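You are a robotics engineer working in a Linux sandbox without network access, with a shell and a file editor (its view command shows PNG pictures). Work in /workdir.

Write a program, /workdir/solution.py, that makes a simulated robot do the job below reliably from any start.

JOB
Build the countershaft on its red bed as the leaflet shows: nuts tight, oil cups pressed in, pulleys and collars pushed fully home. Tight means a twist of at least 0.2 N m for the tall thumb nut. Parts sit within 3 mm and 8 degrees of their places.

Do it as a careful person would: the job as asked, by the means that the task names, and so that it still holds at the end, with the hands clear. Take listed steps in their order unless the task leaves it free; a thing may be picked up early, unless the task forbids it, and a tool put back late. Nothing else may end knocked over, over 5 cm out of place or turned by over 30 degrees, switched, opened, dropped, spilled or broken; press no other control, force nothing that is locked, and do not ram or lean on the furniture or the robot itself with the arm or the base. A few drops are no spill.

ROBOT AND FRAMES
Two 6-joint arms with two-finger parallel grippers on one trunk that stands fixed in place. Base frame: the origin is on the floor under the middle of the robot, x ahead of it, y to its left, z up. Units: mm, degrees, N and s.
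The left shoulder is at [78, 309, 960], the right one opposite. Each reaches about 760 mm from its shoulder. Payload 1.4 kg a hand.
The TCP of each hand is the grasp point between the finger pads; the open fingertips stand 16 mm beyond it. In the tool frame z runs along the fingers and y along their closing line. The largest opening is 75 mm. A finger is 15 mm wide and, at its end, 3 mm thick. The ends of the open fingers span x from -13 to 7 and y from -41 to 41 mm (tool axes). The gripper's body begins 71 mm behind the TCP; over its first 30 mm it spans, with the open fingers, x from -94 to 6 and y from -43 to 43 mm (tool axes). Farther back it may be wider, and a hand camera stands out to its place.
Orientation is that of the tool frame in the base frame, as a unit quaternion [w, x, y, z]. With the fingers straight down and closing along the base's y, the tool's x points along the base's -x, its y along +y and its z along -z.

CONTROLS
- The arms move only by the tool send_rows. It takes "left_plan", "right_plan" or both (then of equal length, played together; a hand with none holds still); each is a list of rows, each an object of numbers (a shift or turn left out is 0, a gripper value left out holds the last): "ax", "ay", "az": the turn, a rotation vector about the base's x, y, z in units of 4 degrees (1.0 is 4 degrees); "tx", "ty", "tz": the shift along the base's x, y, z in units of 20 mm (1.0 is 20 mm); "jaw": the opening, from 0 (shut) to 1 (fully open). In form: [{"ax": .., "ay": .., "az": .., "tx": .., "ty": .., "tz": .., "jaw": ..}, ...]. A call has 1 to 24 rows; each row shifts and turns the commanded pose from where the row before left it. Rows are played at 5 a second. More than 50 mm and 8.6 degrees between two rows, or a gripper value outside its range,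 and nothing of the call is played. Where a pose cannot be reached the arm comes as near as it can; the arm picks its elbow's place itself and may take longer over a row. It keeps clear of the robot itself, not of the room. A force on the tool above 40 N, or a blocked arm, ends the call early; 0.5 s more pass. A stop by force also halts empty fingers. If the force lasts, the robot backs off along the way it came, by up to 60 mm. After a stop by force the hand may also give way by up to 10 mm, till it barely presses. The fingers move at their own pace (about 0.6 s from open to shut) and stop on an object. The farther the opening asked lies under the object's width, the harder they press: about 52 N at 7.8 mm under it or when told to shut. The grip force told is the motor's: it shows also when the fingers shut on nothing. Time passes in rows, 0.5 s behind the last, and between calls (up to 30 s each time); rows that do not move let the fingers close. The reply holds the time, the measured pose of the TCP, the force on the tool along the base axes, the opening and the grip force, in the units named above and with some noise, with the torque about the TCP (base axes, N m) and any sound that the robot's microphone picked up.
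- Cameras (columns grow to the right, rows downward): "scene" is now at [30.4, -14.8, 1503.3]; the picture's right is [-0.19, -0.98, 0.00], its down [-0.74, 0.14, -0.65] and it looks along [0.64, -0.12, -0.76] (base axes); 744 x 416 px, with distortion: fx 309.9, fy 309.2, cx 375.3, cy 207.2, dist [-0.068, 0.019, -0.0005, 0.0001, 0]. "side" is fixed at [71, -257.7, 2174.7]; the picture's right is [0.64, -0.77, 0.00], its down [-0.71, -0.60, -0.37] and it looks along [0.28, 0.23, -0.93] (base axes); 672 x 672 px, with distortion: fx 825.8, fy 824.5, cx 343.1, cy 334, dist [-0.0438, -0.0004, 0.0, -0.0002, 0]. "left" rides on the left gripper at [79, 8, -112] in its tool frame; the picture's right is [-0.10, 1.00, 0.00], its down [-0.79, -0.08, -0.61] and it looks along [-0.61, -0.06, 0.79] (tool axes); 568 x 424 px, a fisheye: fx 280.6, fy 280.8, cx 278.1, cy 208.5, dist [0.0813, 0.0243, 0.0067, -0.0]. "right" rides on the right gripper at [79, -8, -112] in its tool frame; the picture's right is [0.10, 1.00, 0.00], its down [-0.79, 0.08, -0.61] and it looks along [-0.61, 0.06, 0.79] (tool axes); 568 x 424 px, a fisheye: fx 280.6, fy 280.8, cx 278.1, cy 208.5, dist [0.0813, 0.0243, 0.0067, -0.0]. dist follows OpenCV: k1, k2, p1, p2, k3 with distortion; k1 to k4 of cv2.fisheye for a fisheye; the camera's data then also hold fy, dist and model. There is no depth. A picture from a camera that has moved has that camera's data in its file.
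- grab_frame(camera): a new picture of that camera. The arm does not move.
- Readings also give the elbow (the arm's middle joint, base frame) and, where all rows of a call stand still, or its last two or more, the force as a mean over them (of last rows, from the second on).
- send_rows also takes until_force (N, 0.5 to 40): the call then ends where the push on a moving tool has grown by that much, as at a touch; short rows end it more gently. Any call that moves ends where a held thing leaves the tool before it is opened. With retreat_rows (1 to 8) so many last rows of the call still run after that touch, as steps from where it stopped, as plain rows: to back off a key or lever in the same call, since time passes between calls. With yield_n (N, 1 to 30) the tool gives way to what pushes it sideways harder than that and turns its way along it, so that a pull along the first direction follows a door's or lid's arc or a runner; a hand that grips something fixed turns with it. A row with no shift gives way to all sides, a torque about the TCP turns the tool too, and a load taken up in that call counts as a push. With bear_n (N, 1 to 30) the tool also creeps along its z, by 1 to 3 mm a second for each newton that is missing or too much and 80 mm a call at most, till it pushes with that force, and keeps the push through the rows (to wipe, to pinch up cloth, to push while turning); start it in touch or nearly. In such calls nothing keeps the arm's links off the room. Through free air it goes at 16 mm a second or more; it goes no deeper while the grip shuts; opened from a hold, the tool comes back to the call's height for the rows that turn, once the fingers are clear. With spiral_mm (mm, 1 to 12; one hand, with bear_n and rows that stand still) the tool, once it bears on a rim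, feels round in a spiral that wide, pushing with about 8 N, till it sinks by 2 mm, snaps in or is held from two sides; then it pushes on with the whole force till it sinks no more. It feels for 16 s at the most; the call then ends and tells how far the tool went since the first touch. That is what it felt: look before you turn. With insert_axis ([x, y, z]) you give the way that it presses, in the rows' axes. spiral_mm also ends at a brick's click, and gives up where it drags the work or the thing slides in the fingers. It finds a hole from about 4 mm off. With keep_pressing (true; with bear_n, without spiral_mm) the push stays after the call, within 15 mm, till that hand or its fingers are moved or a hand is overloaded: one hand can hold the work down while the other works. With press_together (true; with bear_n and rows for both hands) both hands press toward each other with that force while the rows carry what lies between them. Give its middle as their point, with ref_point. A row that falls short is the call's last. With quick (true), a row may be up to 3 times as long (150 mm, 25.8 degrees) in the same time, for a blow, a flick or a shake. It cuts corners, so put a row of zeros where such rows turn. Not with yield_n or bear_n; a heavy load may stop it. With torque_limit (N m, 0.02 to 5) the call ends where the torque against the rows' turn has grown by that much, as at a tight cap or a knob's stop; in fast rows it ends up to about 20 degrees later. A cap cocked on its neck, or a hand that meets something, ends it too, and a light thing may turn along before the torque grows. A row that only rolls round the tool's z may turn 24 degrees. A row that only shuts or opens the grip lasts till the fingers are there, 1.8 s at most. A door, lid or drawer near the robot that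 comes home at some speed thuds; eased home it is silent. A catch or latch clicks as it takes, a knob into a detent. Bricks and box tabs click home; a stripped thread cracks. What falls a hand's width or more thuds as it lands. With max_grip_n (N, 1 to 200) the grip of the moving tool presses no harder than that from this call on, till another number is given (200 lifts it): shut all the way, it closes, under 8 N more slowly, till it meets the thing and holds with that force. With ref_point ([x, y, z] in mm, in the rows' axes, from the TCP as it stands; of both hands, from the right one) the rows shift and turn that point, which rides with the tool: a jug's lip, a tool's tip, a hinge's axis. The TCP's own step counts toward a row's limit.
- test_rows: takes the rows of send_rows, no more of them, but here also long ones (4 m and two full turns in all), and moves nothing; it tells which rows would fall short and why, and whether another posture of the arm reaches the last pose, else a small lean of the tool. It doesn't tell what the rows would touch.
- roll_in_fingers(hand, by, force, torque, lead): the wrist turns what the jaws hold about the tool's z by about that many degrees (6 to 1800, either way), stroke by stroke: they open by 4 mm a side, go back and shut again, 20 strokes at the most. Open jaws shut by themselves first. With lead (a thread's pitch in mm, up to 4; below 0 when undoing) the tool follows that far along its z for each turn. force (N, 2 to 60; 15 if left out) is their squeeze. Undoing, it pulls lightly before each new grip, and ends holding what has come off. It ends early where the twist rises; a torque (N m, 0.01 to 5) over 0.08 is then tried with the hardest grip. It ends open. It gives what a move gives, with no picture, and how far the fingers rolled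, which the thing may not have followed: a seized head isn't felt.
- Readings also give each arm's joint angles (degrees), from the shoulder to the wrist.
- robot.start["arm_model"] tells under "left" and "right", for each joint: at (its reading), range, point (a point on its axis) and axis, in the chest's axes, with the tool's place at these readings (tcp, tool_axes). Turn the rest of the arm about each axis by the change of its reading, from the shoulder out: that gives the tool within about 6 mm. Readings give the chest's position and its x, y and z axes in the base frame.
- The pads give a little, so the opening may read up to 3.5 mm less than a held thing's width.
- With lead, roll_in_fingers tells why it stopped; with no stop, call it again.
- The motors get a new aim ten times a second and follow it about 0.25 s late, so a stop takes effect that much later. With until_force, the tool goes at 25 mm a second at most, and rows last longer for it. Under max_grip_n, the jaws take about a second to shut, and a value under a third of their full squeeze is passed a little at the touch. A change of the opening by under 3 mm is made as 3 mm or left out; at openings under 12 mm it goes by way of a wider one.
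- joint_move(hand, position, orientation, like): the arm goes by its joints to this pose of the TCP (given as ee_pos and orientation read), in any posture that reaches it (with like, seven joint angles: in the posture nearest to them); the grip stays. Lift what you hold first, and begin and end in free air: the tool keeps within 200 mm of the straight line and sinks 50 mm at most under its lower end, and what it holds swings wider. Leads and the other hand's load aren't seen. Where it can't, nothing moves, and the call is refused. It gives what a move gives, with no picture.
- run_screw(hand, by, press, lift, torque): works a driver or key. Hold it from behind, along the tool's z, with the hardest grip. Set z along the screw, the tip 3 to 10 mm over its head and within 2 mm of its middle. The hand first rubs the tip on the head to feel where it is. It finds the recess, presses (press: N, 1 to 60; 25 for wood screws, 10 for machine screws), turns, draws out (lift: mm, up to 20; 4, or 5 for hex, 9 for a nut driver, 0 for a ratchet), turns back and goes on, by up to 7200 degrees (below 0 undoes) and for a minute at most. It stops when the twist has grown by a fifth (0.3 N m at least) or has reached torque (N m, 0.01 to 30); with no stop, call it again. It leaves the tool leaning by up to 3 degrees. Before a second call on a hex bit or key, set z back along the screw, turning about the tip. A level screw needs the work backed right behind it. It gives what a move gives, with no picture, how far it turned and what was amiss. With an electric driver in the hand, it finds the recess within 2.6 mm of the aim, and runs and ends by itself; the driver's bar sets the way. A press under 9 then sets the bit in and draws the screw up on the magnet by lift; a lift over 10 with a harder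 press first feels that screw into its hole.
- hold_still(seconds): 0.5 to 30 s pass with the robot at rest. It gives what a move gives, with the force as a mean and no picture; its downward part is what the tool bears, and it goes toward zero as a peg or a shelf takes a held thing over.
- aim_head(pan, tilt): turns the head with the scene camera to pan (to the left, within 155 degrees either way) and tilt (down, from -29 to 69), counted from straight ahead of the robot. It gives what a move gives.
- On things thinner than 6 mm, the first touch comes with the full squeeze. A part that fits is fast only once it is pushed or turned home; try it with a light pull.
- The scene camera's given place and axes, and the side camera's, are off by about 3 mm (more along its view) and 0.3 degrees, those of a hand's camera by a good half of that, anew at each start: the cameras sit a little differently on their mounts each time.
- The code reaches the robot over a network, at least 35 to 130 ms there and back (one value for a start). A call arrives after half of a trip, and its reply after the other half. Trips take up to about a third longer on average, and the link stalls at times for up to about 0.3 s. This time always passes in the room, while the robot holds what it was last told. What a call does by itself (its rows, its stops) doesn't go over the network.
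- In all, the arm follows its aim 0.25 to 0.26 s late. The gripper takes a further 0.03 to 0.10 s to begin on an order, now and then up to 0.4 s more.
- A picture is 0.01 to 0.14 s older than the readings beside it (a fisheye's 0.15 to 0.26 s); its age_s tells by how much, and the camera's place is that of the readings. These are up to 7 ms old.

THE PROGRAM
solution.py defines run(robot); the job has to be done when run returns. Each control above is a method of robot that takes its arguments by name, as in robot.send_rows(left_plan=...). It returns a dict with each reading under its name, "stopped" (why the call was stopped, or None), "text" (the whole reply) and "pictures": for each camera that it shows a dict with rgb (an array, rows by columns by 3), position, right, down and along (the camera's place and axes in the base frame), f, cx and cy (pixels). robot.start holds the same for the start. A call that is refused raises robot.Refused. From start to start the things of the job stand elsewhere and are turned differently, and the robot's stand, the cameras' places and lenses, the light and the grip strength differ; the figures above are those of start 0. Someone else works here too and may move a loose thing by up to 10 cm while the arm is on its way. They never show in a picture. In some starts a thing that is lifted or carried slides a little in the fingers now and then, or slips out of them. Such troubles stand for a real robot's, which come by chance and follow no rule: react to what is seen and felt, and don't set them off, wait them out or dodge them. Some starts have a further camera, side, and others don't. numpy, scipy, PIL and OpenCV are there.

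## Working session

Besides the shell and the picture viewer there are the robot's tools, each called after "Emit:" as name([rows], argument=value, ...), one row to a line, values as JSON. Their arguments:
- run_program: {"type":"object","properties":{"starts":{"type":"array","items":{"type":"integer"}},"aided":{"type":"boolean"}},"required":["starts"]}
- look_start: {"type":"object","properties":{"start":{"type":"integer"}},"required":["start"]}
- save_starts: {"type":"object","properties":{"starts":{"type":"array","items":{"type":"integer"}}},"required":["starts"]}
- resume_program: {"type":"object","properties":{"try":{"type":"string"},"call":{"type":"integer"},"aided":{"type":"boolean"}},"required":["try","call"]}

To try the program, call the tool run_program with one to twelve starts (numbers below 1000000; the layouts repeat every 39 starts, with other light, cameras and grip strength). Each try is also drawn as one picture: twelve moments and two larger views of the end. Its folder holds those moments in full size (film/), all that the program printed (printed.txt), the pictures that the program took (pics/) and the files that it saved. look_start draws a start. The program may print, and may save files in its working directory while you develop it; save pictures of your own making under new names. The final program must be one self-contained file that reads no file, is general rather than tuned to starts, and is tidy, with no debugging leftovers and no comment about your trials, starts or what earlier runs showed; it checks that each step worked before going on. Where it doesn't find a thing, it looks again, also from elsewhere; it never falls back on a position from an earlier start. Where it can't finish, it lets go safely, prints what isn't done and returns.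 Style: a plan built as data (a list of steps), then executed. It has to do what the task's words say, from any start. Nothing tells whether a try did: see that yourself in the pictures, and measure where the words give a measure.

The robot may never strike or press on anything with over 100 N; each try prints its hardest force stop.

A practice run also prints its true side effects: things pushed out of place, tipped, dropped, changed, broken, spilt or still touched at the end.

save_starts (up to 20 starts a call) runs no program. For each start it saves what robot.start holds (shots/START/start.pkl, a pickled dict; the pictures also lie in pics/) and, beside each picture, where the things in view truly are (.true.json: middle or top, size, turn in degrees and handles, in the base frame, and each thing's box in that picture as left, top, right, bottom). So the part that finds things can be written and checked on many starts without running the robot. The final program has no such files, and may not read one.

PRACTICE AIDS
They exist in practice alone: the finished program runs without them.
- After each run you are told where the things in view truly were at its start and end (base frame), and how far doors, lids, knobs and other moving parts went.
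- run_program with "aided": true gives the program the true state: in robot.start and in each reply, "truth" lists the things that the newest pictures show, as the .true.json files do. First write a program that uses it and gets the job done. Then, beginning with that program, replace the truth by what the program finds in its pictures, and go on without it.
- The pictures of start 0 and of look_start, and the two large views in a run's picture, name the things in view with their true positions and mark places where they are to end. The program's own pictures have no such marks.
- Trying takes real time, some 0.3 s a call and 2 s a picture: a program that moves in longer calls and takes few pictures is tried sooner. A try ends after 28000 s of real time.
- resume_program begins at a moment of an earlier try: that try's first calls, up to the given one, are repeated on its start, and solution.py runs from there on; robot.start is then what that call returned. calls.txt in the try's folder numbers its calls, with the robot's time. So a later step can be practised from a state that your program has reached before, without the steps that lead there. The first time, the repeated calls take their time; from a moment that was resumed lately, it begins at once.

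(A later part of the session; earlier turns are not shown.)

```bash
cd /workdir; cat src/g_routes.py src/h_moves.py
```

```text
# ---------------------------------------------------------------- choosing a hand, a hold and a route

SPARE, TIGHT = 14., 7.
# The part is taken at the pose `start` in the hold given, with the fingers wider open than it by `spare`. If it cannot
# go to its seat so, it is set down at `stop`.
Route = collections.namedtuple('Route', 'score arm thing start hold spare stop')


def hand_points(opening):
    """Points on the fingers, the gripper's body, the camera and the wrist, and the berth that each needs."""
    at = np.r_[np.linspace(0, 2, 7), np.linspace(2.5, 6, 8), 7]
    z, front, thickness, back = (np.interp(at, range(len(FINGER)), column) for column in FINGER.T)
    fingers = [np.c_[front + share * (back - front), side * (opening / 2 + t * thickness), z]
               for side in (-1, 1) for share, t in ((0, 0), (0, 1), (.3, 0), (.3, 1), (.65, 0), (.65, .8), (1, 0), (1, .6))]
    body = grid(np.linspace(-94, 6, 7), np.linspace(-43, 43, 7), (-71, -100))
    camera = [(x, y, z) for x, z in ((62, -112), (79, -95), (96, -112), (79, -135)) for y in (-21, 0, 21)]
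    wrist = [np.c_[arc(45, 0, 330, 12, (-44, 0)), np.full(12, z)] for z in (-135, -170, -205)]
    points = np.vstack([*fingers, body, camera, *wrist])
    return points, np.interp(points[:, 2], (-50, -15), (6, 0))


def rate(bench, arm, poses, openings, wanted, moves=(), without=None):
    """Scores tool poses by the arm's ease there and after each of the moves, and by the hand's berth."""
    scores = np.min([arm.body.ease(move @ poses) for move in (LEVEL, *moves)], 0)
    openings = np.broadcast_to(openings, len(poses))
    for opening in np.unique(openings):
        rows = (scores > NEVER) & (openings == opening)
        points, berth = hand_points(opening)
        clear = (bench.distance(apply(poses[rows], points), without) - berth).min(1)
        scores[rows] += np.where(clear > 0, 2 * np.minimum(clear - wanted, 0), NEVER)
    return scores


def suit(bench, arm, thing, T, spare, wanted, moves=(shift(z=70),), among=True):
    """The tool's poses, by twin and hold, on a part at the pose T, and their scores. Steep fingers are best."""
    _, widths, holds = map(np.array, zip(*KINDS[thing.kind].holds))
    poses = (T @ KINDS[thing.kind].twins)[:, None] @ holds
    tilts = np.degrees(np.arccos(-poses[..., 2, 2].clip(-1, 1)))
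    scores, steep = np.full(tilts.shape, NEVER), (tilts < 68) & among
    if steep.any():
        scores[steep] = rate(bench, arm, poses[steep], (widths + 0 * tilts)[steep] + spare, wanted, moves, thing)
    return poses, scores - tilts / 15 - 3 * poses[..., 2, 0].clip(0)


def free_spots(bench, thing):
    """Flat and free places before each arm and between them, and which arms they serve."""
    ground = Relief([t for t in bench.things + bench.holders if t is not thing]).chart(2)
    heights = ground[..., 2]
    flat = (ndimage.morphological_gradient(heights, 3) < 1) & (heights < BENCH + 13)
    room = 2 * ndimage.distance_transform_edt(np.pad(flat, 1))[1:-1, 1:-1]
    middle = bench.placed['bed'].middle[1]
    for side in (1, 0, -1):
        scores = np.where(room > 22, room.clip(0, 40) - norm(ground[..., :2] - (450, middle + 230 * side)) / 10, NEVER)
        yield ground.reshape(-1, 3)[scores.argmax()], [arm for arm in bench.arms.values() if arm.side * side >= 0]


def stops(bench, thing, ends):
    """For each arm and hold, the best way to go on by setting the part down and taking it anew: its score, and the
    part's pose as it is let go. `ends` are each arm's scores for the holds at the seat."""
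    kind, picks, drops = KINDS[thing.kind], [], {arm: [] for arm in ends}
    costs = np.array([hold.cost for hold in kind.holds])
    for (point, arms), (axes, tips) in itertools.product(free_spots(bench, thing), kind.rests):
        for yaw in headings(thing.kind, axes, 45) if len(tips) else ():
            lying = shift(*point) @ yaw @ standing(thing.kind, axes)
            if bench.distance(apply(shift(z=4) @ lying, thing.shape.corners), thing).min() > 2:
                for arm, tip in itertools.product(arms, tips):
                    T = shift(*point) @ yaw @ standing(thing.kind, tip @ axes)
                    scores = suit(bench, arm, thing, T, 10, 2)[1] - angle_between(tip, LEVEL) / 20
                    drops[arm].append((len(picks), scores.max(0), T @ kind.twins[scores.argmax(0)]))
                picks.append({arm: suit(bench, arm, thing, lying, SPARE, 4)[1].max(0) - costs for arm in arms})
    values, onward = dict(ends), {}
    for _ in range(3 * bool(picks)):
        worth = [max((scores + values[arm]).max() for arm, scores in pick.items()) - 10 for pick in picks]
        for arm in filter(drops.get, ends):
            scores = np.array([worth[k] + there for k, there, _ in drops[arm]])
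            onward[arm] = scores.max(0), [drops[arm][k][2][h] for h, k in enumerate(scores.argmax(0))]
            values[arm] = np.maximum(ends[arm], onward[arm][0])
    return onward


def choose_route(bench, seat, whim):
    """The best route for one of the loose parts that fit a seat. With some whim, one of the better ones."""
    things = [t for t in bench.loose() if t.kind == seat.step.kind]
    if not things:
        raise Trouble(f'no {seat.step.kind} is to be found')
    kind, routes = KINDS[seat.step.kind], []
    costs = np.array([hold.cost for hold in kind.holds]) + whim * np.random.default_rng(whim).random(len(kind.holds))

    def offer(arm, thing, onward, ends, tools):
        """Adds the best way of an arm to take a thing and bring it to the end that belongs to the hold."""
        across = max(0, -arm.side * (thing.middle - seat.at()[:3, 3])[1]) + max(0, -arm.side * seat.step.at[1, 3])
        for spare in (SPARE, TIGHT):
            poses, scores = suit(bench, arm, thing, thing.T, spare, 4, among=onward > NEVER)
            scores = scores + onward - costs - angle_between(poses, tools) / 40 - across / 50 - (SPARE - spare)
            twin, h = np.unravel_index(scores.argmax(), scores.shape)
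            hold = kind.holds[h]._replace(T=inv(ends[h]) @ tools[h])
            if scores[twin, h] > NEVER:
                routes.append(Route(scores[twin, h], arm, thing, poses[twin, h] @ inv(hold.T), hold, spare, ends[h]))

    ends, holds = {}, np.array([hold.T for hold in kind.holds])
    for arm in bench.arms.values():
        seated = min(things, key=lambda t: norm(t.middle - seat.at()[:3, 3]))
        poses, scores = suit(bench, arm, seated, seat.at(seat.step.rest), 4, 2, seat.moves())
        ends[arm] = scores.max(0)
        for thing in things:
            offer(arm, thing, ends[arm], [seat.at(seat.step.rest)] * len(holds), poses[scores.argmax(0), range(len(holds))])
    routes = [route._replace(stop=None) for route in routes]
    for thing in () if routes else things:
        for arm, (onward, places) in stops(bench, thing, ends).items():
            offer(arm, thing, onward, places, np.array(places) @ holds)
    if not routes:
        raise Trouble(f'no hand can take the {seat.step.kind} to its place')
    return max(routes, key=lambda route: route.score)


# ---------------------------------------------------------------- moving about and looking round

# How a tray is looked at: how far ahead and outward of its middle, from how far, and the tool's tilt and yaw.
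TRAY_VIEWS = ((-20, 0, 260, 20, 30), (45, 0, 260, 30, 0), (20, 40, 250, 25, -30), (-60, 40, 230, 25, -30))


def travel(bench, arm, goal, opening=None):
    """Goes up, across over everything, and down to a pose. The other arm makes way first."""
    if bench.busy not in (None, arm):
        park(bench)
    bench.busy = arm
    relief, end = Relief(bench.things + bench.holders, 6), arm.posture(goal)
    points = hand_points(max(arm.opening, opening or 0))[0]
    if arm.held:
        points = np.vstack([points, apply(arm.grip, arm.held.shape.corners)])
    floor = BENCH + 70 * bool(missing(bench))
    count = 3 + int(norm(gap(arm.tool, goal) * np.repeat([1, 3], 3)) / 8)
    poses = np.array([arm.body.at(q) for q in np.linspace(arm.joints, end, count)])
    swept = apply(poses, points)
    clear = (poses[:, 2, 3] + (relief.under(swept).clip(floor) - swept[..., 2]).max(1)).max() + 14
    poses[:, 2, 3] = np.maximum(clear, np.linspace(poses[0, 2, 3], goal[2, 3], count))
    if clear > arm.tool[2, 3] + 5:
        arm.move(poses[0], pace=25)
    if clear > goal[2, 3] + 5:
        arm.move(*poses[1:], opening=opening)
        arm.move(goal, pace=25)
    else:
        arm.move(*poses[1:-1], goal, opening=opening)


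def parking(arm):
    return shift(390, 420 * arm.side, 930) @ aim(15)


def park(bench):
    if bench.busy:
        travel(bench, bench.busy, parking(bench.busy))
        bench.busy = None


def survey(bench, point, distance=210, tilt=0, aside=0, arm=None):
    """Looks at a point past the open fingers, as nearly from the distance and the direction given as will do."""
    arm = arm or bench.arms['left' if point[1] > bench.placed['bed'].middle[1] else 'right']
    yaw = np.degrees(np.arctan2(*(point - arm.chain.points[0])[1::-1])) / 2
    options = grid(range(0, 61, 5), range(-60, 61, 10), range(0, 81, 20))
    poses = np.array([shift(*point) @ aim(t, yaw + a) @ shift(.3 * (distance + d) - 79, 0, 112 - .95 * (distance + d))
                      for t, a, d in options])
    scores = rate(bench, arm, poses, OPEN, 12) - np.abs(options - (tilt, aside * arm.side, 0)) @ (.1, .05, .05)
    scores[poses[:, 2, 3] < BENCH + 100 * bool(missing(bench))] = NEVER
    travel(bench, arm, poses[scores.argmax()], OPEN)
    return bench.glance(arm)[0]


def missing(bench):
    """How many parts of each kind are not accounted for."""
    known = bench.things + [arm.held for arm in bench.arms.values() if arm.held]
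    return collections.Counter(step.kind for step in PLAN) - collections.Counter(t.kind for t in known)


def furniture(bench):
    """The bed, the trays and the shaft's rest as the head's camera shows them, and its picture."""
    park(bench)
    for pan, tilt in ((0, 54), (12, 48), (-12, 60)):
        bench.robot.aim_head(pan=pan, tilt=tilt)
        scene, picture = Scene(), Picture(bench.robot.grab_frame(camera='scene')['pictures']['scene'])
        for kind, count in FURNITURE.items():
            scene.identify([picture], {kind: count})
        if len(scene.things) == sum(FURNITURE.values()):
            break
    return scene, picture


def settle(bench, pictures):
    """Moves the trays and the rest to where some nearer pictures show them best."""
    changes = grid(range(-10, 11), range(-45, 46), [0], [0], [0], np.arange(-4.5, 5, 1.5))
    for _ in range(2):
        for piece in bench.all('rest', 'tray'):
            views = [(p, bench.blockers(p, piece)) for p in pictures if norm(p.T[:3, 3] - piece.middle) < 420]
            guesses = [piece] + [seek(picture, [piece], changes, blockers)[0] for picture, blockers in views]
            piece.T = max((refine(guess, views) for guess in guesses), key=lambda t: t.match).T
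        for picture in pictures:
            fit(picture, bench.things, [], CAMERA)


def take_stock(bench):
    """Finds the furniture from the head, and then, from the hands, the parts as they are laid out on it."""
    for arm in bench.arms.values():
        arm.jump(parking(arm))
    bench.things, bench.holders, pictures = furniture(bench)[0].things, [], []
    if not bench.all('bed'):
        raise Trouble('the bed is not in sight')
    bed = bench.placed['bed'] = bench.all('bed')[0]
    bed.T = max(bed.T @ HALF_TURN, key=lambda T: T[0, 0])
    for arm in bench.arms.values():
        arm.trained, overviews = False, []
        front = np.mean([t.middle for t in bench.all('rest', 'bed') + bench.all('rest')], 0) * (1, 1, 0) + BENCH * UP
        for point, distance, tilt in ((bed.middle + (0, 90 * arm.side, -40), 300, 20), (front, 250, 25)):
            overviews.append(survey(bench, point, distance, tilt, -10, arm))
            arm.trained |= overviews[-1].match > 0
        if not arm.trained:
            raise Trouble(f'the {arm.hand} hand does not see what the head saw')
        settle(bench, [p for p in overviews if p.match])
        pictures.append(overviews[-1])
        for tray, (x, y, *view) in itertools.product(bench.all('tray'), TRAY_VIEWS):
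            if (tray.middle - bed.middle)[1] * arm.side > 0:
                pictures.append(survey(bench, tray.middle + (x, y * arm.side, 0), *view, arm))
    pictures = [p for p in pictures if p.match]
    for thing in bench.identify(pictures, missing(bench)):
        if thing.holder:
            below = Relief(bench.all(*FURNITURE)).under(thing.middle)
            bench.holders.append(Thing(thing.holder, shift(*thing.middle[:2], below) @ turn(z=heading(thing.T))))
    for picture in pictures:
        fit(picture, bench.near(picture.T[:3, 3], 330), [], CAMERA)
    for thing in bench.things:
        thing.loosen(STILL)
    if missing(bench):
        search(bench)


def follow_furniture(bench):
    """Checks from the head whether a piece of furniture was moved, and takes along what is on it."""
    scene, picture = furniture(bench)
    for piece in bench.all(*FURNITURE):
        found = min(scene.all(piece.kind), key=lambda t: norm(t.middle - piece.middle), default=piece)
        T = min(found.T @ HALF_TURN, key=lambda T: angle_between(T, piece.T))
        change = gap(piece.T, T)
        print('  furniture', piece.kind, change.round(1))  #D
        if (12 < norm(change[:3]) or 12 < abs(change[5])) and norm(change[:3]) < 160:
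            if not Scene().evidence([picture], piece) > Scene().evidence([picture], found) - .25:
                move, size = T @ inv(piece.T), piece.shape.corners.max(0)[:2]
                riders = [t for t in bench.things + bench.holders if (np.abs(apply(inv(piece.T), t.middle)[:2]) < size).all()]
                for thing in set(riders + list(bench.placed.values()) * (piece.kind == 'bed')):
                    thing.T = move @ thing.T


def search(bench):
    """Checks the loose parts round the place that is in doubt, and looks farther afield for any that are missing."""
    first = bench.placed['bed'].middle if bench.doubtful is None else bench.doubtful
    spots = grid((450, 560, 670), range(-360, 481, 120), [BENCH])
    for point in [np.r_[first[:2], BENCH + 20], *spots[np.argsort(norm(spots - first))]]:
        picture = survey(bench, point, 230)
        for thing in bench.loose() * bool(picture.match):
            if norm(thing.middle - point) < 150 and bench.evidence([picture], thing) < .9:
                print('  gone', thing.kind, thing.middle, bench.evidence([picture], thing))  #D
                bench.lose(thing)
        hints = bench.candidates(picture, missing(bench), True)
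        for aside in (35, -35):
            if hints and missing(bench):
                second = survey(bench, hints[0].middle, 200, 35, aside, bench.busy)
                for thing in bench.identify([picture, second], missing(bench), True):
                    thing.loosen(STILL)
                    hints = [t for t in hints if norm(t.middle - thing.middle) > 25]
        if not missing(bench):
            break
    bench.doubtful = None


# ---------------------------------------------------------------- taking and placing

def take(bench, route):
    """Grips a thing and lifts it a little."""
    arm, thing, hold = route.arm, route.thing, route.hold
    thing.T = route.start
    thing.loosen(STILL)
    travel(bench, arm, thing.T @ hold.T @ shift(z=-35), hold.width + route.spare)
    picture = bench.look(arm)
    thing.loosen((1, 1, .1, .2, .2, 1.5))
    blockers, span = bench.blockers(picture, thing), np.arange(-7, 7.1)
    there = refine(thing, [(picture, blockers)])
    aside = seek(picture, [thing], grid(span, span, [0], [0], [0], range(-12, 13, 3)), blockers)[0]
    print('  found', round(there.match, 2), gap(thing.T, there.T).round(1), round(aside.match, 2), gap(thing.T, aside.T).round(1))  #D
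    if max(there.match, aside.match) < .4:
        bench.lose(thing)
        raise Trouble(f'the {thing.kind} is no longer where it was')
    thing.T = aside.T if aside.match > there.match + .05 else there.T
    thing.loosen((.4, .4, .1, .1, .1, .5))
    arm.move(thing.T @ hold.T @ shift(z=-2.5), pace=12, free=False)
    bench.look(arm)
    ok = arm.reach(thing.T @ hold.T, across=1.5, upright=1, tries=10)
    print('  take', thing.kind, ok, gap(arm.tool, thing.T @ hold.T).round(1), 'c', bench.robot.n)  #D
    arm.jaws(0)
    thing.loosen(STILL)
    bare = bench.glance(arm)[1]
    bench.lose(thing)
    if abs(arm.opening + 1 - hold.width) > 2.5:
        raise Trouble(f'the fingers missed the {thing.kind}')
    pads = shift(z=PAD)
    off = untwist(inv(arm.tool @ pads) @ thing.T @ hold.T @ pads)
    print('  opening', arm.opening, arm.reply[arm.hand + '_finger_force'], 'off', off.round(1))  #D
    arm.grip = pads @ twist(off * (1, 0, 1, 0, 1, 0)) @ inv(hold.T @ pads)
    arm.held, arm.width, arm.source, arm.load, bench.doubtful = thing, arm.opening, thing.T, KINDS[thing.kind].weight, None
    bench.check_grip(arm, bare, (.7, .2, .1, .2, .3, .2))
    arm.move(shift(z=30) @ arm.tool, pace=12, free=False)
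    bench.look(arm, (.2, .15, .7, .3, 1.5, .3))


def let_go(bench, arm, spare=10):
    thing, arm.held, arm.load = arm.held, None, 0.
    thing.T = arm.carried
    thing.loosen(STILL)
    bench.things.append(thing)
    arm.jaws(arm.opening + spare)


def withdraw(arm):
    """Draws the fingers back the way that they point, or else upward."""
    goals = arm.tool @ shift(z=-35), shift(z=35) @ arm.tool
    arm.move(max(goals, key=lambda T: arm.body.ease(T) > NEVER), pace=12, free=False)


def set_down(bench, arm, T):
    """Lowers the held thing to a pose and lets go. How it then lies is in doubt."""
    travel(bench, arm, shift(z=12) @ T @ inv(arm.grip))
    bench.glance(arm)
    arm.reach(shift(z=3) @ T @ inv(arm.grip), arm.grip[:3, 3])
    arm.move(T @ inv(arm.grip), pace=6, free=False)
    arm.press(-2 * UP, arm.carried[:3, 3], (.5, 1, 1))
    bench.doubtful = T[:3, 3]
    let_go(bench, arm)
    withdraw(arm)


def peck(bench, arm, seat, aside=0., depth=3.2, tries=16):
    """Brings the held thing in past its rim by a depth. No joint turns back within a stroke, so strokes repeat well,
    and each is corrected by where the last one ended. After misses they spread out round the aim."""
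    def joints(out, across=0.):
        return arm.posture(pose(aside + across) @ seat.at(out) @ inv(arm.grip))

    def offset():
        out, across = seat.offset(arm.carried)
        return out - rim, across - aside

    rim, way = seat.step.rim, seat.way
    sense = np.where(joints(rim - 3) < joints(rim + 3), -1, 1)
    plane = np.array([unit(np.cross(way, [1, 0, 0])), unit(np.cross(way, np.cross(way, [1, 0, 0])))])
    fix, misses = np.zeros(3), 0
    for attempt in range(tries):
        near = joints(rim + 3.5, fix)
        far = near - sense * np.maximum(sense * (near - joints(rim + 16, fix)), .8)
        if attempt:
            back = shift(*(-way * max(9 - offset()[0], 1))) @ arm.tool
            arm.move(back, arm.body.at(far), pace=12, free=False)
        else:
            travel(bench, arm, arm.body.at(far))
        if not attempt or misses % 3 == 2:
            bench.look(arm)
            if rate(bench, arm, seat.at(seat.step.rest + 1.5)[None] @ inv(arm.grip), arm.opening, 0)[0] == NEVER:
                raise Trouble(f'the {arm.held.kind} has shifted too far in the fingers')
        target = .5 * np.sqrt(max(misses - 1, 0)) * np.array([np.cos(2.4 * misses), np.sin(2.4 * misses)]) @ plane
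        near, end = joints(rim + 3.5, fix + target), joints(rim - 3, fix + target)
        lead = arm.lead([near - sense, near])[0] - near
        arm.send([far + (near - far) * share + lead for share in (.25, .5, .7, .85, .95, 1, 1)])
        out, across = offset()
        print('  air %.1f' % out, across, target)  #D
        if norm(across - target) < 1.1 + .1 * attempt:
            arm.send([q + lead for q in np.linspace(near, end, 4)[1:]])
            start, point = arm.order, arm.carried[:3, 3]
            arm.press(3 * way, point)
            if offset()[0] > -depth - .8:
                arm.press(3 * way, point, (1.3, 1.6, 2, 2, 1), start)
            bench.look(arm)
            out, across = offset()
            print('  peck', attempt, round(out, 1), across, 'part', gap(seat.at(), arm.carried))  #D
            if out < -depth:
                bench.placed[seat.step.name] = arm.held
                return
            misses += 1
        fix -= .8 * (across - target)
    arm.move(shift(*(-12 * way)) @ arm.tool, pace=12, free=False)
    raise Trouble(f'the {arm.held.kind} does not go in')


def nudge(arm, point, way):
    """Eases the held thing along a way, a little harder each time, till it is level with a point."""
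    def out():
        return (point - arm.carried[:3, 3]) @ way

    step = .15
    for _ in range(16):
        before = out()
        if before < .4:
            return
        arm.press(step * way, arm.carried[:3, 3], (1, 1))
        step = min(1.4 * step, .4) if before - out() < .15 else .12
```

```bash
cd /workdir; cat src/i_steps.py src/j_plan.py; cat dev.py xc.py x8.py x14.py
```

```text
# ---------------------------------------------------------------- the ways to put a part in its place

PITCH, FIRST_TURN = 1.25, 36
FIRM = .15  # N m: a twist read above this is the nut's, not the arm's friction


class Seat:
    """The place of a step's part. It follows the part that it is on."""

    def __init__(self, bench, step):
        self.base, self.step = bench.placed[step.base], step

    def at(self, out=0.):
        return self.base.T @ pose(out * self.step.out) @ self.step.at

    @property
    def way(self):
        return -self.base.T[:3, :3] @ self.step.out

    def offset(self, T):
        """How far out of the seat a pose is, and its shift across the way in."""
        miss = T[:3, 3] - self.at()[:3, 3]
        return -miss @ self.way, miss - (miss @ self.way) * self.way

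    def moves(self):
        """Where else the hand has to bring the part, from where it lets go of it."""
        end = self.at(self.step.rest)
        return [T @ inv(end) for T in (self.at(self.step.rim + 20), end @ turn(z=-FIRST_TURN * (self.step.kind == 'nut')))]


def gauge(bench, seat, expected=0., right=lambda T: True):
    """Looks at a part that was put on its seat, and tells how far out of it it stands. If it is not clearly seen or
    does not seem right, it is looked at from elsewhere too."""
    thing, arm, point = bench.placed[seat.step.name], bench.busy, seat.at(expected)[:3, 3]
    close = bool(arm) and norm(arm.tool[:3, 3] - point) < 75 and arm.opening > 15
    sightings = []
    for view in (None, (160, 25, 0), (170, 35, -35))[not close:]:
        picture = survey(bench, point, *view) if view else bench.look(arm)
        guesses = [Thing(thing.kind, seat.at(out) @ turn(y=lean)) for out in (expected, *np.arange(0, seat.step.rim + 2))
                   for lean in (0, -8, 8, -16, 16)[:5 if thing.kind == 'shell' else 1]]
        for guess in guesses:
            guess.loosen((.4, .8, .6, 1, 2, 1), guess.T)
        blockers = bench.blockers(picture, thing)
        there, other = refine(guesses[0], [(picture, blockers)]), seek(picture, guesses, np.zeros((1, 6)), blockers)[0]
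        sightings.append(other if other.match > there.match + .03 else there)
        print('  gauge', thing.kind, round(there.match, 2), round(other.match, 2), untwist(inv(seat.at()) @ sightings[-1].T))  #D
        if sightings[-1].match > .5 and right(sightings[-1].T):
            sightings = sightings[-1:]
            break
    best = max(sightings, key=lambda t: t.match)
    if best.match < .42:
        bench.lose(thing)
        raise Trouble(f'the {thing.kind} is not in its place')
    thing.T = best.T
    thing.loosen(.1)
    return seat.offset(thing.T)[0]


def lay(bench, arm, seat):
    """Lowers a shell, the shaft or a cap into its seat. An upper shell comes down clear of the shaft's shoulder."""
    outward = np.sign(seat.step.at[1, 3]) * seat.base.T[:3, 1] * (seat.step.at[2, 2] < 0)
    peck(bench, arm, seat, 1.5 * outward)
    if outward.any():
        arm.send([arm.eased] * 3)
        nudge(arm, seat.at()[:3, 3], -outward)
    out = seat.offset(arm.carried)[0]
    if out > 2:
        arm.move(shift(z=-out) @ arm.tool, pace=6, free=False)
    arm.press(-6 * UP, arm.carried[:3, 3], start=arm.eased)
    print('  laid', untwist(inv(seat.at()) @ arm.carried))  #D
    let_go(bench, arm)
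    withdraw(arm)


def check_seated(bench, seat):
    def seated(T):
        miss = gap(seat.at(), T)
        return norm(miss[:3]) < 2.2 and norm(miss[3:]) < 10

    thing = bench.placed[seat.step.name]
    gauge(bench, seat, right=seated)
    if not seated(thing.T):
        bench.unseat(thing)
        raise Trouble(f'the {thing.kind} is not seated')


def swing(arm, centre, hold, first, last, opening=None):
    """Takes the hand round the upright axis of a pose, from one angle to another."""
    angles = np.linspace(first, last, 2 + int(abs(first - last) / 7.6))
    arm.send(arm.lead(arm.trace(centre @ turn(z=a) @ hold for a in angles)), [opening])


def start_thread(bench, arm, seat):
    """Sets a nut on its stud and gives it a first turn."""
    peck(bench, arm, seat)
    arm.load, end = -4., seat.at(seat.step.rest)
    arm.move(*(end @ turn(z=-a) @ inv(arm.grip) for a in np.linspace(0, FIRST_TURN, 5)[1:]), pace=45, free=False)
    let_go(bench, arm)
    bench.placed[seat.step.name].T = seat.at(seat.step.rest - .3)
    withdraw(arm)


def widest_sweep(bench, seat):
    """The hand and the hold on a nut's head that can swing farthest round it, and the ends of that swing."""
    angles, sweeps = np.arange(-120, 121, 6), []
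    for arm, tilt in itertools.product(bench.arms.values(), range(20, 63, 3)):
        hold = pinch((3, 0, 19.5), aim(tilt))
        scores = rate(bench, arm, seat.at() @ about('z', angles) @ hold, 36, 1.5, [shift(z=30)], bench.placed[seat.step.name])
        runs, count = ndimage.label(scores > -2.5)
        for run in range(1, count + 1):
            low, high = angles[runs == run][[0, -1]]
            middle, half = (low + high) / 2, min((high - low) / 2, 60)
            if half >= 12:
                sweeps.append((2 * half - tilt + 25 * (arm is bench.busy), arm, hold, middle + half, middle - half))
    if not sweeps:
        raise Trouble('there is no room to turn the nut')
    return max(sweeps, key=lambda sweep: sweep[0])[1:]


def tighten(bench, seat):
    """Turns a nut down stroke by stroke, and on until it resists so that it slips in the hardest grip."""
    nut, rest = bench.placed[seat.step.name], seat.step.rest
    arm, hold, first, last = widest_sweep(bench, seat)
    print('  sweep', arm.hand, np.degrees(np.arccos(-hold[2, 2])).round(), first, last)  #D
    out, lead, firm = seat.offset(nut.T)[0], PITCH * (first - last) / 360, 0
    travel(bench, arm, seat.at(out) @ turn(z=first) @ hold @ shift(z=-25), 36)
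    out = gauge(bench, seat, out)
    if out > rest + 2.5:
        bench.unseat(nut)
        raise Trouble('the nut is not on its stud')
    arm.move(seat.at(out) @ turn(z=first) @ hold, pace=12, free=False)
    for _ in range(12 + int(2 / lead)):
        strokes = int(min(out - .3, 2) / lead)
        for _ in range(strokes):
            arm.load = -2. * (out > rest - 1.5)
            swing(arm, seat.at(out), hold, first, last, 0)
            out, arm.load = out - lead, 0.
            swing(arm, seat.at(out), hold, last, first, 36)
        if strokes < 1:
            for a, b in itertools.pairwise(np.linspace(first, last, 2 + int((first - last) / 25))):
                if firm < 4:
                    swing(arm, seat.at(out), hold, a, b, 0)
                    firm, end = firm + (arm.reply[arm.hand + '_torque'][2] > FIRM), b
                    print('   twist', arm.reply[arm.hand + '_torque'], arm.reply[arm.hand + '_finger_force'])  #D
            if firm == 4:
                break
            swing(arm, seat.at(out), hold, end, first, 36)
            out = max(out - lead, 0)
        nut.T = seat.at(out)
        out = gauge(bench, seat, out)
    arm.jaws(36)
    withdraw(arm)
    if gauge(bench, seat) > 1 or firm < 4:
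        raise Trouble('the nut is not tight')


def pokes(kind):
    """The opening, and poses in a part's frame with their costs, that put the fingertips on its outer face."""
    radius, face, top = SHAPES[kind].corners.max(0)
    if kind == 'oil cup':
        return 0, [(tilt / 10, shift(z=top) @ aim(tilt, yaw) @ shift(-6.5, 0, -TIP)) for tilt, yaw in grid(range(10, 61, 5), range(-60, 61, 15))]
    leans = [(lean, 180, 6.5) for lean in (10, 20, 30, 40)] + [(lean, 0, -6.5) for lean in (50, 60)]
    return min(radius + 7.5, 30), [(abs(round_) / 20 + (lean == 10), shift(y=face) @ turn(y=round_) @ aim(lean, -90, roll) @ shift(-edge, 0, -TIP))
                                   for round_ in range(-90, 91, 10) for lean, roll, edge in leans]


def push(bench, seat, out, force):
    """Pushes a part home with the fingertips."""
    thing, way, arms = bench.placed[seat.step.name], seat.way, list(bench.arms.values())
    opening, options = pokes(thing.kind)
    costs, poses = map(np.array, zip(*options))
    scores = np.array([rate(bench, arm, seat.at() @ poses, opening, 1, [pose(-(out + 10) * way)], thing) - costs for arm in arms])
    if scores.max() == NEVER:
        raise Trouble(f'no hand can push the {thing.kind}')
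    arm, poke = arms[scores.max(1).argmax()], poses[scores.max(0).argmax()]
    print('  push', arm.hand, scores.max().round(1), (seat.at() @ poke)[:3, :3].T.ravel(), out)  #D
    travel(bench, arm, seat.at(out + 10) @ poke @ shift(z=-30), opening)
    bench.look(arm)
    arm.move(seat.at(out + 10) @ poke, pace=12, free=False)
    arm.reach(seat.at(out + 4) @ poke, (0, 0, TIP), upright=1.5)
    arm.move(seat.at() @ poke, pace=8, free=False)
    arm.press(force * way, apply(arm.tool, (0, 0, TIP)))
    print('  pushed', untwist(inv(seat.at()) @ arm.tool @ inv(poke)), arm.reply[arm.hand + '_force'])  #D
    arm.send([(arm.order + arm.q) / 2, arm.q])
    thing.T, clear = seat.at(), pose(-8 * way) @ arm.tool
    arm.move(clear, clear @ shift(z=-30), pace=12, free=False)
    survey(bench, thing.middle, 160, 25, arm=arm)


def set_cup(bench, arm, seat):
    """Sets an oil cup in its hole and presses till it snaps in."""
    peck(bench, arm, seat)
    start, snaps = arm.eased, bench.snaps
    for force in (10, 15, 20, 25, 29):
        if bench.snaps == snaps:
            arm.press(-force * UP, arm.carried[:3, 3], (.85, 1, 1, 1), start)
            print('  press', force, untwist(inv(seat.at()) @ arm.carried), arm.reply[arm.hand + '_force'])  #D
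    arm.send([(arm.order + arm.q) / 2, arm.q])
    arm.held.snapped = bench.snaps > snaps
    let_go(bench, arm)
    withdraw(arm)


def check_cup(bench, seat):
    """Presses on the cup's lid unless it was heard to snap in and is seen to be down."""
    cup, out = bench.placed[seat.step.name], gauge(bench, seat)
    for force in (25, 30):
        if out > 1.5 or not cup.snapped:
            snaps = bench.snaps
            push(bench, seat, max(out, 0), force)
            cup.snapped, out = cup.snapped or bench.snaps > snaps, gauge(bench, seat)
    if out > 1.5:
        raise Trouble('the oil cup is not pressed in')


def slide_on(bench, arm, seat):
    """Threads a ring on the shaft and slides it in as far as the fingers have room."""
    peck(bench, arm, seat, depth=5.2)
    points, berth = hand_points(arm.opening + 7)
    poses = np.array([seat.at(out) @ inv(arm.grip) for out in np.arange(seat.offset(arm.carried)[0], -9, -.5).clip(0)])
    count = np.cumprod(((bench.distance(apply(poses, points)) - berth).min(1) > 1) & (arm.body.ease(poses) > NEVER)).sum()
    if count > 2:
        arm.move(poses[count - 1], pace=8, free=False)
    safe = seat.step.rim - arm.held.shape.corners[:, 1].max() - 4
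    for force in (5, 10):
        if seat.offset(arm.carried)[0] > safe:
            arm.press(force * seat.way, arm.carried[:3, 3])
    print('  slid', count / 2, untwist(inv(seat.at(seat.step.rim)) @ arm.carried), arm.order - arm.q)  #D
    if seat.offset(arm.carried)[0] > safe:
        bench.unseat(arm.held)
        arm.move(seat.at(seat.step.rim + 12) @ inv(arm.grip), pace=8, free=False)
        raise Trouble(f'the {arm.held.kind} sticks on the end of the shaft')
    let_go(bench, arm, 7)
    withdraw(arm)


def push_home(bench, seat):
    """Pushes a ring till it is seen to be home. The shaft gives way by its end play."""
    out = gauge(bench, seat, seat.offset(bench.placed[seat.step.name].T)[0])
    for force in (10, 16, 22):
        seat.base.loosen((.1, 1, .1, .05, 0, .05), seat.base.T)
        push(bench, seat, max(out, 0), force)
        out = gauge(bench, seat)
        seat.base.loosen(.1)
        if out < 1.2:
            return
    raise Trouble(f'the {seat.step.kind} is not home')


# ---------------------------------------------------------------- the plan

# A part's seat is the pose `at` in the frame of its base. It comes in from the side `out`, meets the seat's rim
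# at `rim`, and the hand has to bring it as near as `rest`. `put` does that; `finish` does the rest and checks it.
Step = collections.namedtuple('Step', 'name kind base at out rim rest put finish')
STACKS = {'left': ('spacer', 'vee pulley', 'collar'), 'right': ('flanged pulley', 'collar')}
TRIES = 8


def bearing_steps(name, kind, rim, axes=LEVEL):
    return [Step(f'{side} {name}', kind, 'bed', shift(0, s * PEDESTAL, AXIS) @ axes, UP, rim, 0, lay, check_seated)
            for side, s in SIDES.items()]


def nut_step(side, row, x):
    at = shift(x, SIDES[side] * PEDESTAL, AXIS + EAR)
    return Step(f'{side} {row} nut', 'nut', 'bed', at, UP, STUD_TOP - AXIS - EAR, 7.4, start_thread, tighten)


def cup_step(side):
    return Step(f'{side} oil cup', 'oil cup', f'{side} cap', shift(z=CAP_TOP - 7), UP, 7, 0, set_cup, check_cup)


def ring_step(side, kind):
    widths = [round(np.ptp(SHAPES[k].corners[:, 1]) + .3) for k in STACKS[side][:STACKS[side].index(kind) + 1]]
    at = turn(z=90 - 90 * SIDES[side]) @ shift(y=SHOULDER + sum(widths) - widths[-1] / 2)
    rim = SHAFT_END - SHOULDER - sum(widths[:-1])
    return Step(f'{side} {kind}', kind, 'shaft', at, at[:3, 1], rim, rim - 8, slide_on, push_home)


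PLAN = [
    *bearing_steps('lower shell', 'shell', 10.2),
    Step('shaft', 'shaft', 'bed', shift(z=AXIS - .6), UP, 7, 0, lay, check_seated),
    *bearing_steps('upper shell', 'shell', 6.3, turn(y=180)),
    *bearing_steps('cap', 'cap', STUD_TOP - AXIS),
    *(nut_step(side, row, x) for side in SIDES for row, x in (('rear', STUD), ('front', -STUD))),
    *(cup_step(side) for side in SIDES),
    ring_step('left', 'spacer'),
    ring_step('left', 'vee pulley'),
    ring_step('right', 'flanged pulley'),
    ring_step('left', 'collar'),
    ring_step('right', 'collar'),
]


def perform(bench, step, whim):
    seat = Seat(bench, step)
    for _ in range(4):
        if step.name not in bench.placed:
            if bench.doubtful is not None or not any(t.kind == step.kind for t in bench.loose()):
                search(bench)
            route = choose_route(bench, seat, whim)
            print('==', step.name, route.arm.hand, 'score %.1f' % route.score, route.thing.middle, 'z', (route.start @ route.hold.T)[:3, 2], (seat.at() @ route.hold.T)[:3, 2], 'stop', None if route.stop is None else route.stop[:3, 3], 'c', bench.robot.n, 't', bench.robot.clock)  #D
            take(bench, route)
            if route.stop is None:
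                step.put(bench, route.arm, seat)
            else:
                set_down(bench, route.arm, route.stop)
    if step.name not in bench.placed:
        raise Trouble(f'the {step.kind} does not come to lie so that it can be fitted')
    step.finish(bench, seat)


def clear_hand(bench):
    """Gets the hand that is at work empty and clear. A part on its way goes back, or else to a free spot."""
    arm = bench.busy
    if arm.held and arm.emptied:
        arm.held.T = arm.carried
        bench.lose(arm.held)
        arm.held = None
    if arm.held is None:
        arm.load = 0.
        arm.jaws(arm.opening + 10)
    elif arm.held in bench.placed.values():
        let_go(bench, arm)
    else:
        lying = standing(arm.held.kind, pose(axes=arm.carried[:3, :3]))
        places = np.array([arm.source] + [shift(*point) @ lying for point, _ in free_spots(bench, arm.held)])
        scores = rate(bench, arm, places @ inv(arm.grip), arm.opening + 10, 0)
        return set_down(bench, arm, places[np.argmax(scores > NEVER)])
    withdraw(arm)


def persist(bench, name, action):
    """Does an action, and after a trouble clears the hand, checks the furniture and tries anew."""
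    for attempt in range(TRIES):
        try:
            if attempt and bench.busy:
                clear_hand(bench)
            if attempt:
                follow_furniture(bench)
            action(attempt)
            return True
        except (Trouble, bench.robot.Refused) as trouble:
            print(f'{name}: {trouble}')
            dev_trouble(bench, name, trouble)  #D
    return False


def leave(bench):
    if bench.busy and (bench.busy.held or bench.busy.opening < OPEN / 2):
        clear_hand(bench)
    park(bench)


def run(robot):
    bench, todo = Bench(robot), list(PLAN)
    if persist(bench, 'taking stock', lambda attempt: take_stock(bench)):
        while todo and persist(bench, todo[0].name, lambda attempt: perform(bench, todo[0], attempt)):
            todo.pop(0)
    persist(bench, 'clearing the hands', lambda attempt: leave(bench))
    print('Not done: ' + ', '.join(step.name for step in todo) if todo else 'The countershaft is built.')


# ------------- DEV ONLY
import pickle, time
TILT = False; T0 = time.time()
np.set_printoptions(precision=2, suppress=True, linewidth=200)
_print = print; _log = open('log.txt', 'w', buffering=1)
def print(*a): _print(*a, file=_log)
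class Counted:
    def __init__(s, robot, n=0): s.r, s.start, s.Refused, s.n, s.pics = robot, robot.start, robot.Refused, n, 0
    def __getattr__(s, k):
        def call(**kw):
            s.n += 1; r = getattr(s.r, k)(**kw); s.last = r
            odd = [l for l in r['text'].split('\n') if l and not l.startswith(('left_', 'right_', 'chest', 'head', 'clock', 'left joints', 'right joints', 'truth'))]
            if odd and k != 'grab_frame': print('   !', k, [l[:300] for l in odd])
            s.truth = r.get('truth', None) or s.__dict__.get('truth'); s.clock = r.get('clock', s.__dict__.get('clock'))
            return r
        return call
def overlay(picture, things, name):
    im = cv2.resize(picture.rgb[:290 if picture.fisheye else None, :, ::-1].astype(np.uint8), None, fx=3, fy=3, interpolation=cv2.INTER_CUBIC)
    solids = [picture.solid(t) for t in things]
    for k, (s, M) in enumerate(solids):
        if norm(apply(M, s.centre)) - s.radius > 330: continue
        p = picture.outline(s, M, [o for o in solids[:k] + solids[k + 1:] if norm(o[1][:3, 3] - M[:3, 3]) < o[0].radius + s.radius + 30], 4)[0]
        if len(p):
            for u, v in picture.project(p): cv2.circle(im, (int((u + .5) * 48 - 8), int((v + .5) * 48 - 8)), 10, (255, 255, 0), -1, cv2.LINE_AA, 4)
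    cv2.imwrite(name, im[::-1, ::-1], [cv2.IMWRITE_JPEG_QUALITY, 85])
def truths(r):
    tr = r.get('truth') or []; return tr['things'] if isinstance(tr, dict) else tr
_glance, _check = Bench.glance, Bench.check_grip
def glance(self, arm):
    T0 = arm.tool
    pre = dict(things=[(t.kind, t.T, t.slack, t.pivot) for t in self.things], held=arm.held and (arm.held.kind, arm.grip), tool=arm.tool, mount=arm.mount, q=arm.q, order=arm.order, pull=arm.pull, opening=arm.opening, hand=arm.hand, load=arm.load, call=self.robot.n + 1, reply={k: v for k, v in arm.reply.items() if k not in ('pictures', 'truth', 'text')})
    picture, bare = _glance(self, arm); self.robot.pics += 1
    shot = dict(self.robot.last['pictures'][arm.hand]); shot['rgb'] = cv2.imencode('.png', shot['rgb'])[1]; tr = truths(self.robot.last)
    pickle.dump(dict(pre, shot=shot, after=arm.tool, match=picture.match, truth=tr), open(f'l{self.robot.pics}.pkl', 'wb'))
    print(f'  look {self.robot.pics} c{self.robot.n} {arm.hand[0]} m{picture.match:.2f} d', gap(T0, arm.tool).round(1), 'p %.1f' % arm.pull[0])
    if TILT and tr: print('      tilts', [(round(x['centre'][1]), round(x['centre'][2]), x['tilt']) for x in tr if 'shell' in x['name'] and x['centre'][2] > 785])
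    if not arm.held: overlay(picture, self.things, f'o{self.robot.pics}.jpg')
    return picture, bare
def check_grip(self, arm, picture, slack):
    g0 = arm.carried; _check(self, arm, picture, slack); tr = truths(self.robot.last); t = arm.held; o = ''
    if tr:
        bed = [x for x in tr if 'bed' in x['name']]; off = np.array(bed[0]['centre']) - self.placed['bed'].middle if bed else self.__dict__.get('off', 0); self.off = off
        x = min(tr, key=lambda x: norm(x['centre'] - t.middle - off)); o = 'true-est', (x['centre'] - t.middle - off).round(1), x['tilt']
    print('    held %.2f' % t.match, gap(g0, arm.carried).round(1), *o)
    overlay(picture, self.things + [t], f'o{self.robot.pics}.jpg')
Bench.glance, Bench.check_grip = glance, check_grip
def dev_trouble(b, name, e):
    _print('TROUBLE', name, 'c', b.robot.n, 'look', b.robot.pics, str(e)[:90]); checkpoint(b, 't%d' % b.robot.n)
def checkpoint(b, name):
    r = b.robot; st = {k: v for k, v in b.__dict__.items() if k != 'robot'}
    def plain(o, memo):
        if isinstance(o, (Thing, Arm, Chain)):
            if id(o) not in memo:
                memo[id(o)] = d = {'__c': type(o).__name__}
                d.update({k: plain(v, memo) for k, v in o.__dict__.items() if k not in ('robot', 'shape', 'reply')})
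            return memo[id(o)]
        if isinstance(o, dict): return {k: plain(v, memo) for k, v in o.items()}
        if type(o) in (list, tuple): return type(o)(plain(v, memo) for v in o)
        return o
    pickle.dump((r.n, r.pics, plain(st, {})), open(name + '.ck', 'wb')); print('CHECKPOINT', name, 'call', r.n, 'clock', r.clock, 'real', round(time.time() - T0))
def restore(robot, path):
    n, pics, st = pickle.load(open(path, 'rb')); r = Counted(robot, n); r.pics = pics; memo = {}
    def back(o):
        if isinstance(o, dict) and '__c' in o:
            if id(o) not in memo:
                memo[id(o)] = x = object.__new__(globals()[o['__c']])
                x.__dict__.update({k: back(v) for k, v in o.items() if k != '__c'})
                if o['__c'] == 'Thing': x.shape = SHAPES[x.kind]
                if o['__c'] == 'Arm': x.robot = r
            return memo[id(o)]
        if isinstance(o, dict): return {k: back(v) for k, v in o.items()}
        if isinstance(o, (list, tuple)): return type(o)(back(v) for v in o)
        return o
    b = object.__new__(Bench); b.__dict__.update(back(st)); b.robot = r
    return b
def resync(b):
    for a in b.arms.values(): a.note(b.robot.start); a.jump(a.chain.at(a.q+a.lag.mean(0)))
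def report(b):
    r=truths(b.robot.grab_frame(camera='scene'))
    bed=[x for x in r if 'bed' in x['name']]
    if bed:
        B=inv(shift(*bed[0]['centre'][:2],740)@turn(z=bed[0]['yaw']+90))
        for x in r: print('  T',x['name'],apply(B,x['centre']).round(1),x['yaw']-bed[0]['yaw'],x['tilt'])
def go(b,first=0,last=None):
    for k,step in list(enumerate(PLAN))[first:last]:
        if not persist(b,step.name,lambda attempt: perform(b,step,attempt)): _print('GAVE UP',step.name); break
        checkpoint(b,'s%d'%k)
    persist(b,'clear',lambda attempt: leave(b)); report(b); _print('end: real',round(time.time()-T0),'cpu',round(time.process_time()),'calls',b.robot.n,'pics',b.robot.pics,'MB',__import__('resource').getrusage(0).ru_maxrss//1000)
def setup(robot):
    b=Bench(Counted(robot))
    if not persist(b,'stock',lambda attempt: take_stock(b)): return
    print('missing',missing(b)); checkpoint(b,'stock'); return b
def run(robot): go(setup(robot))
def run(robot):
    b=restore(robot,'/workdir/runs/030_start22/s12.ck')
    for t in b.things: t.T=rigid(t.T); t.pivot=rigid(t.pivot)
    resync(b)
    global TRIES; TRIES=3
    go(b,13)
```

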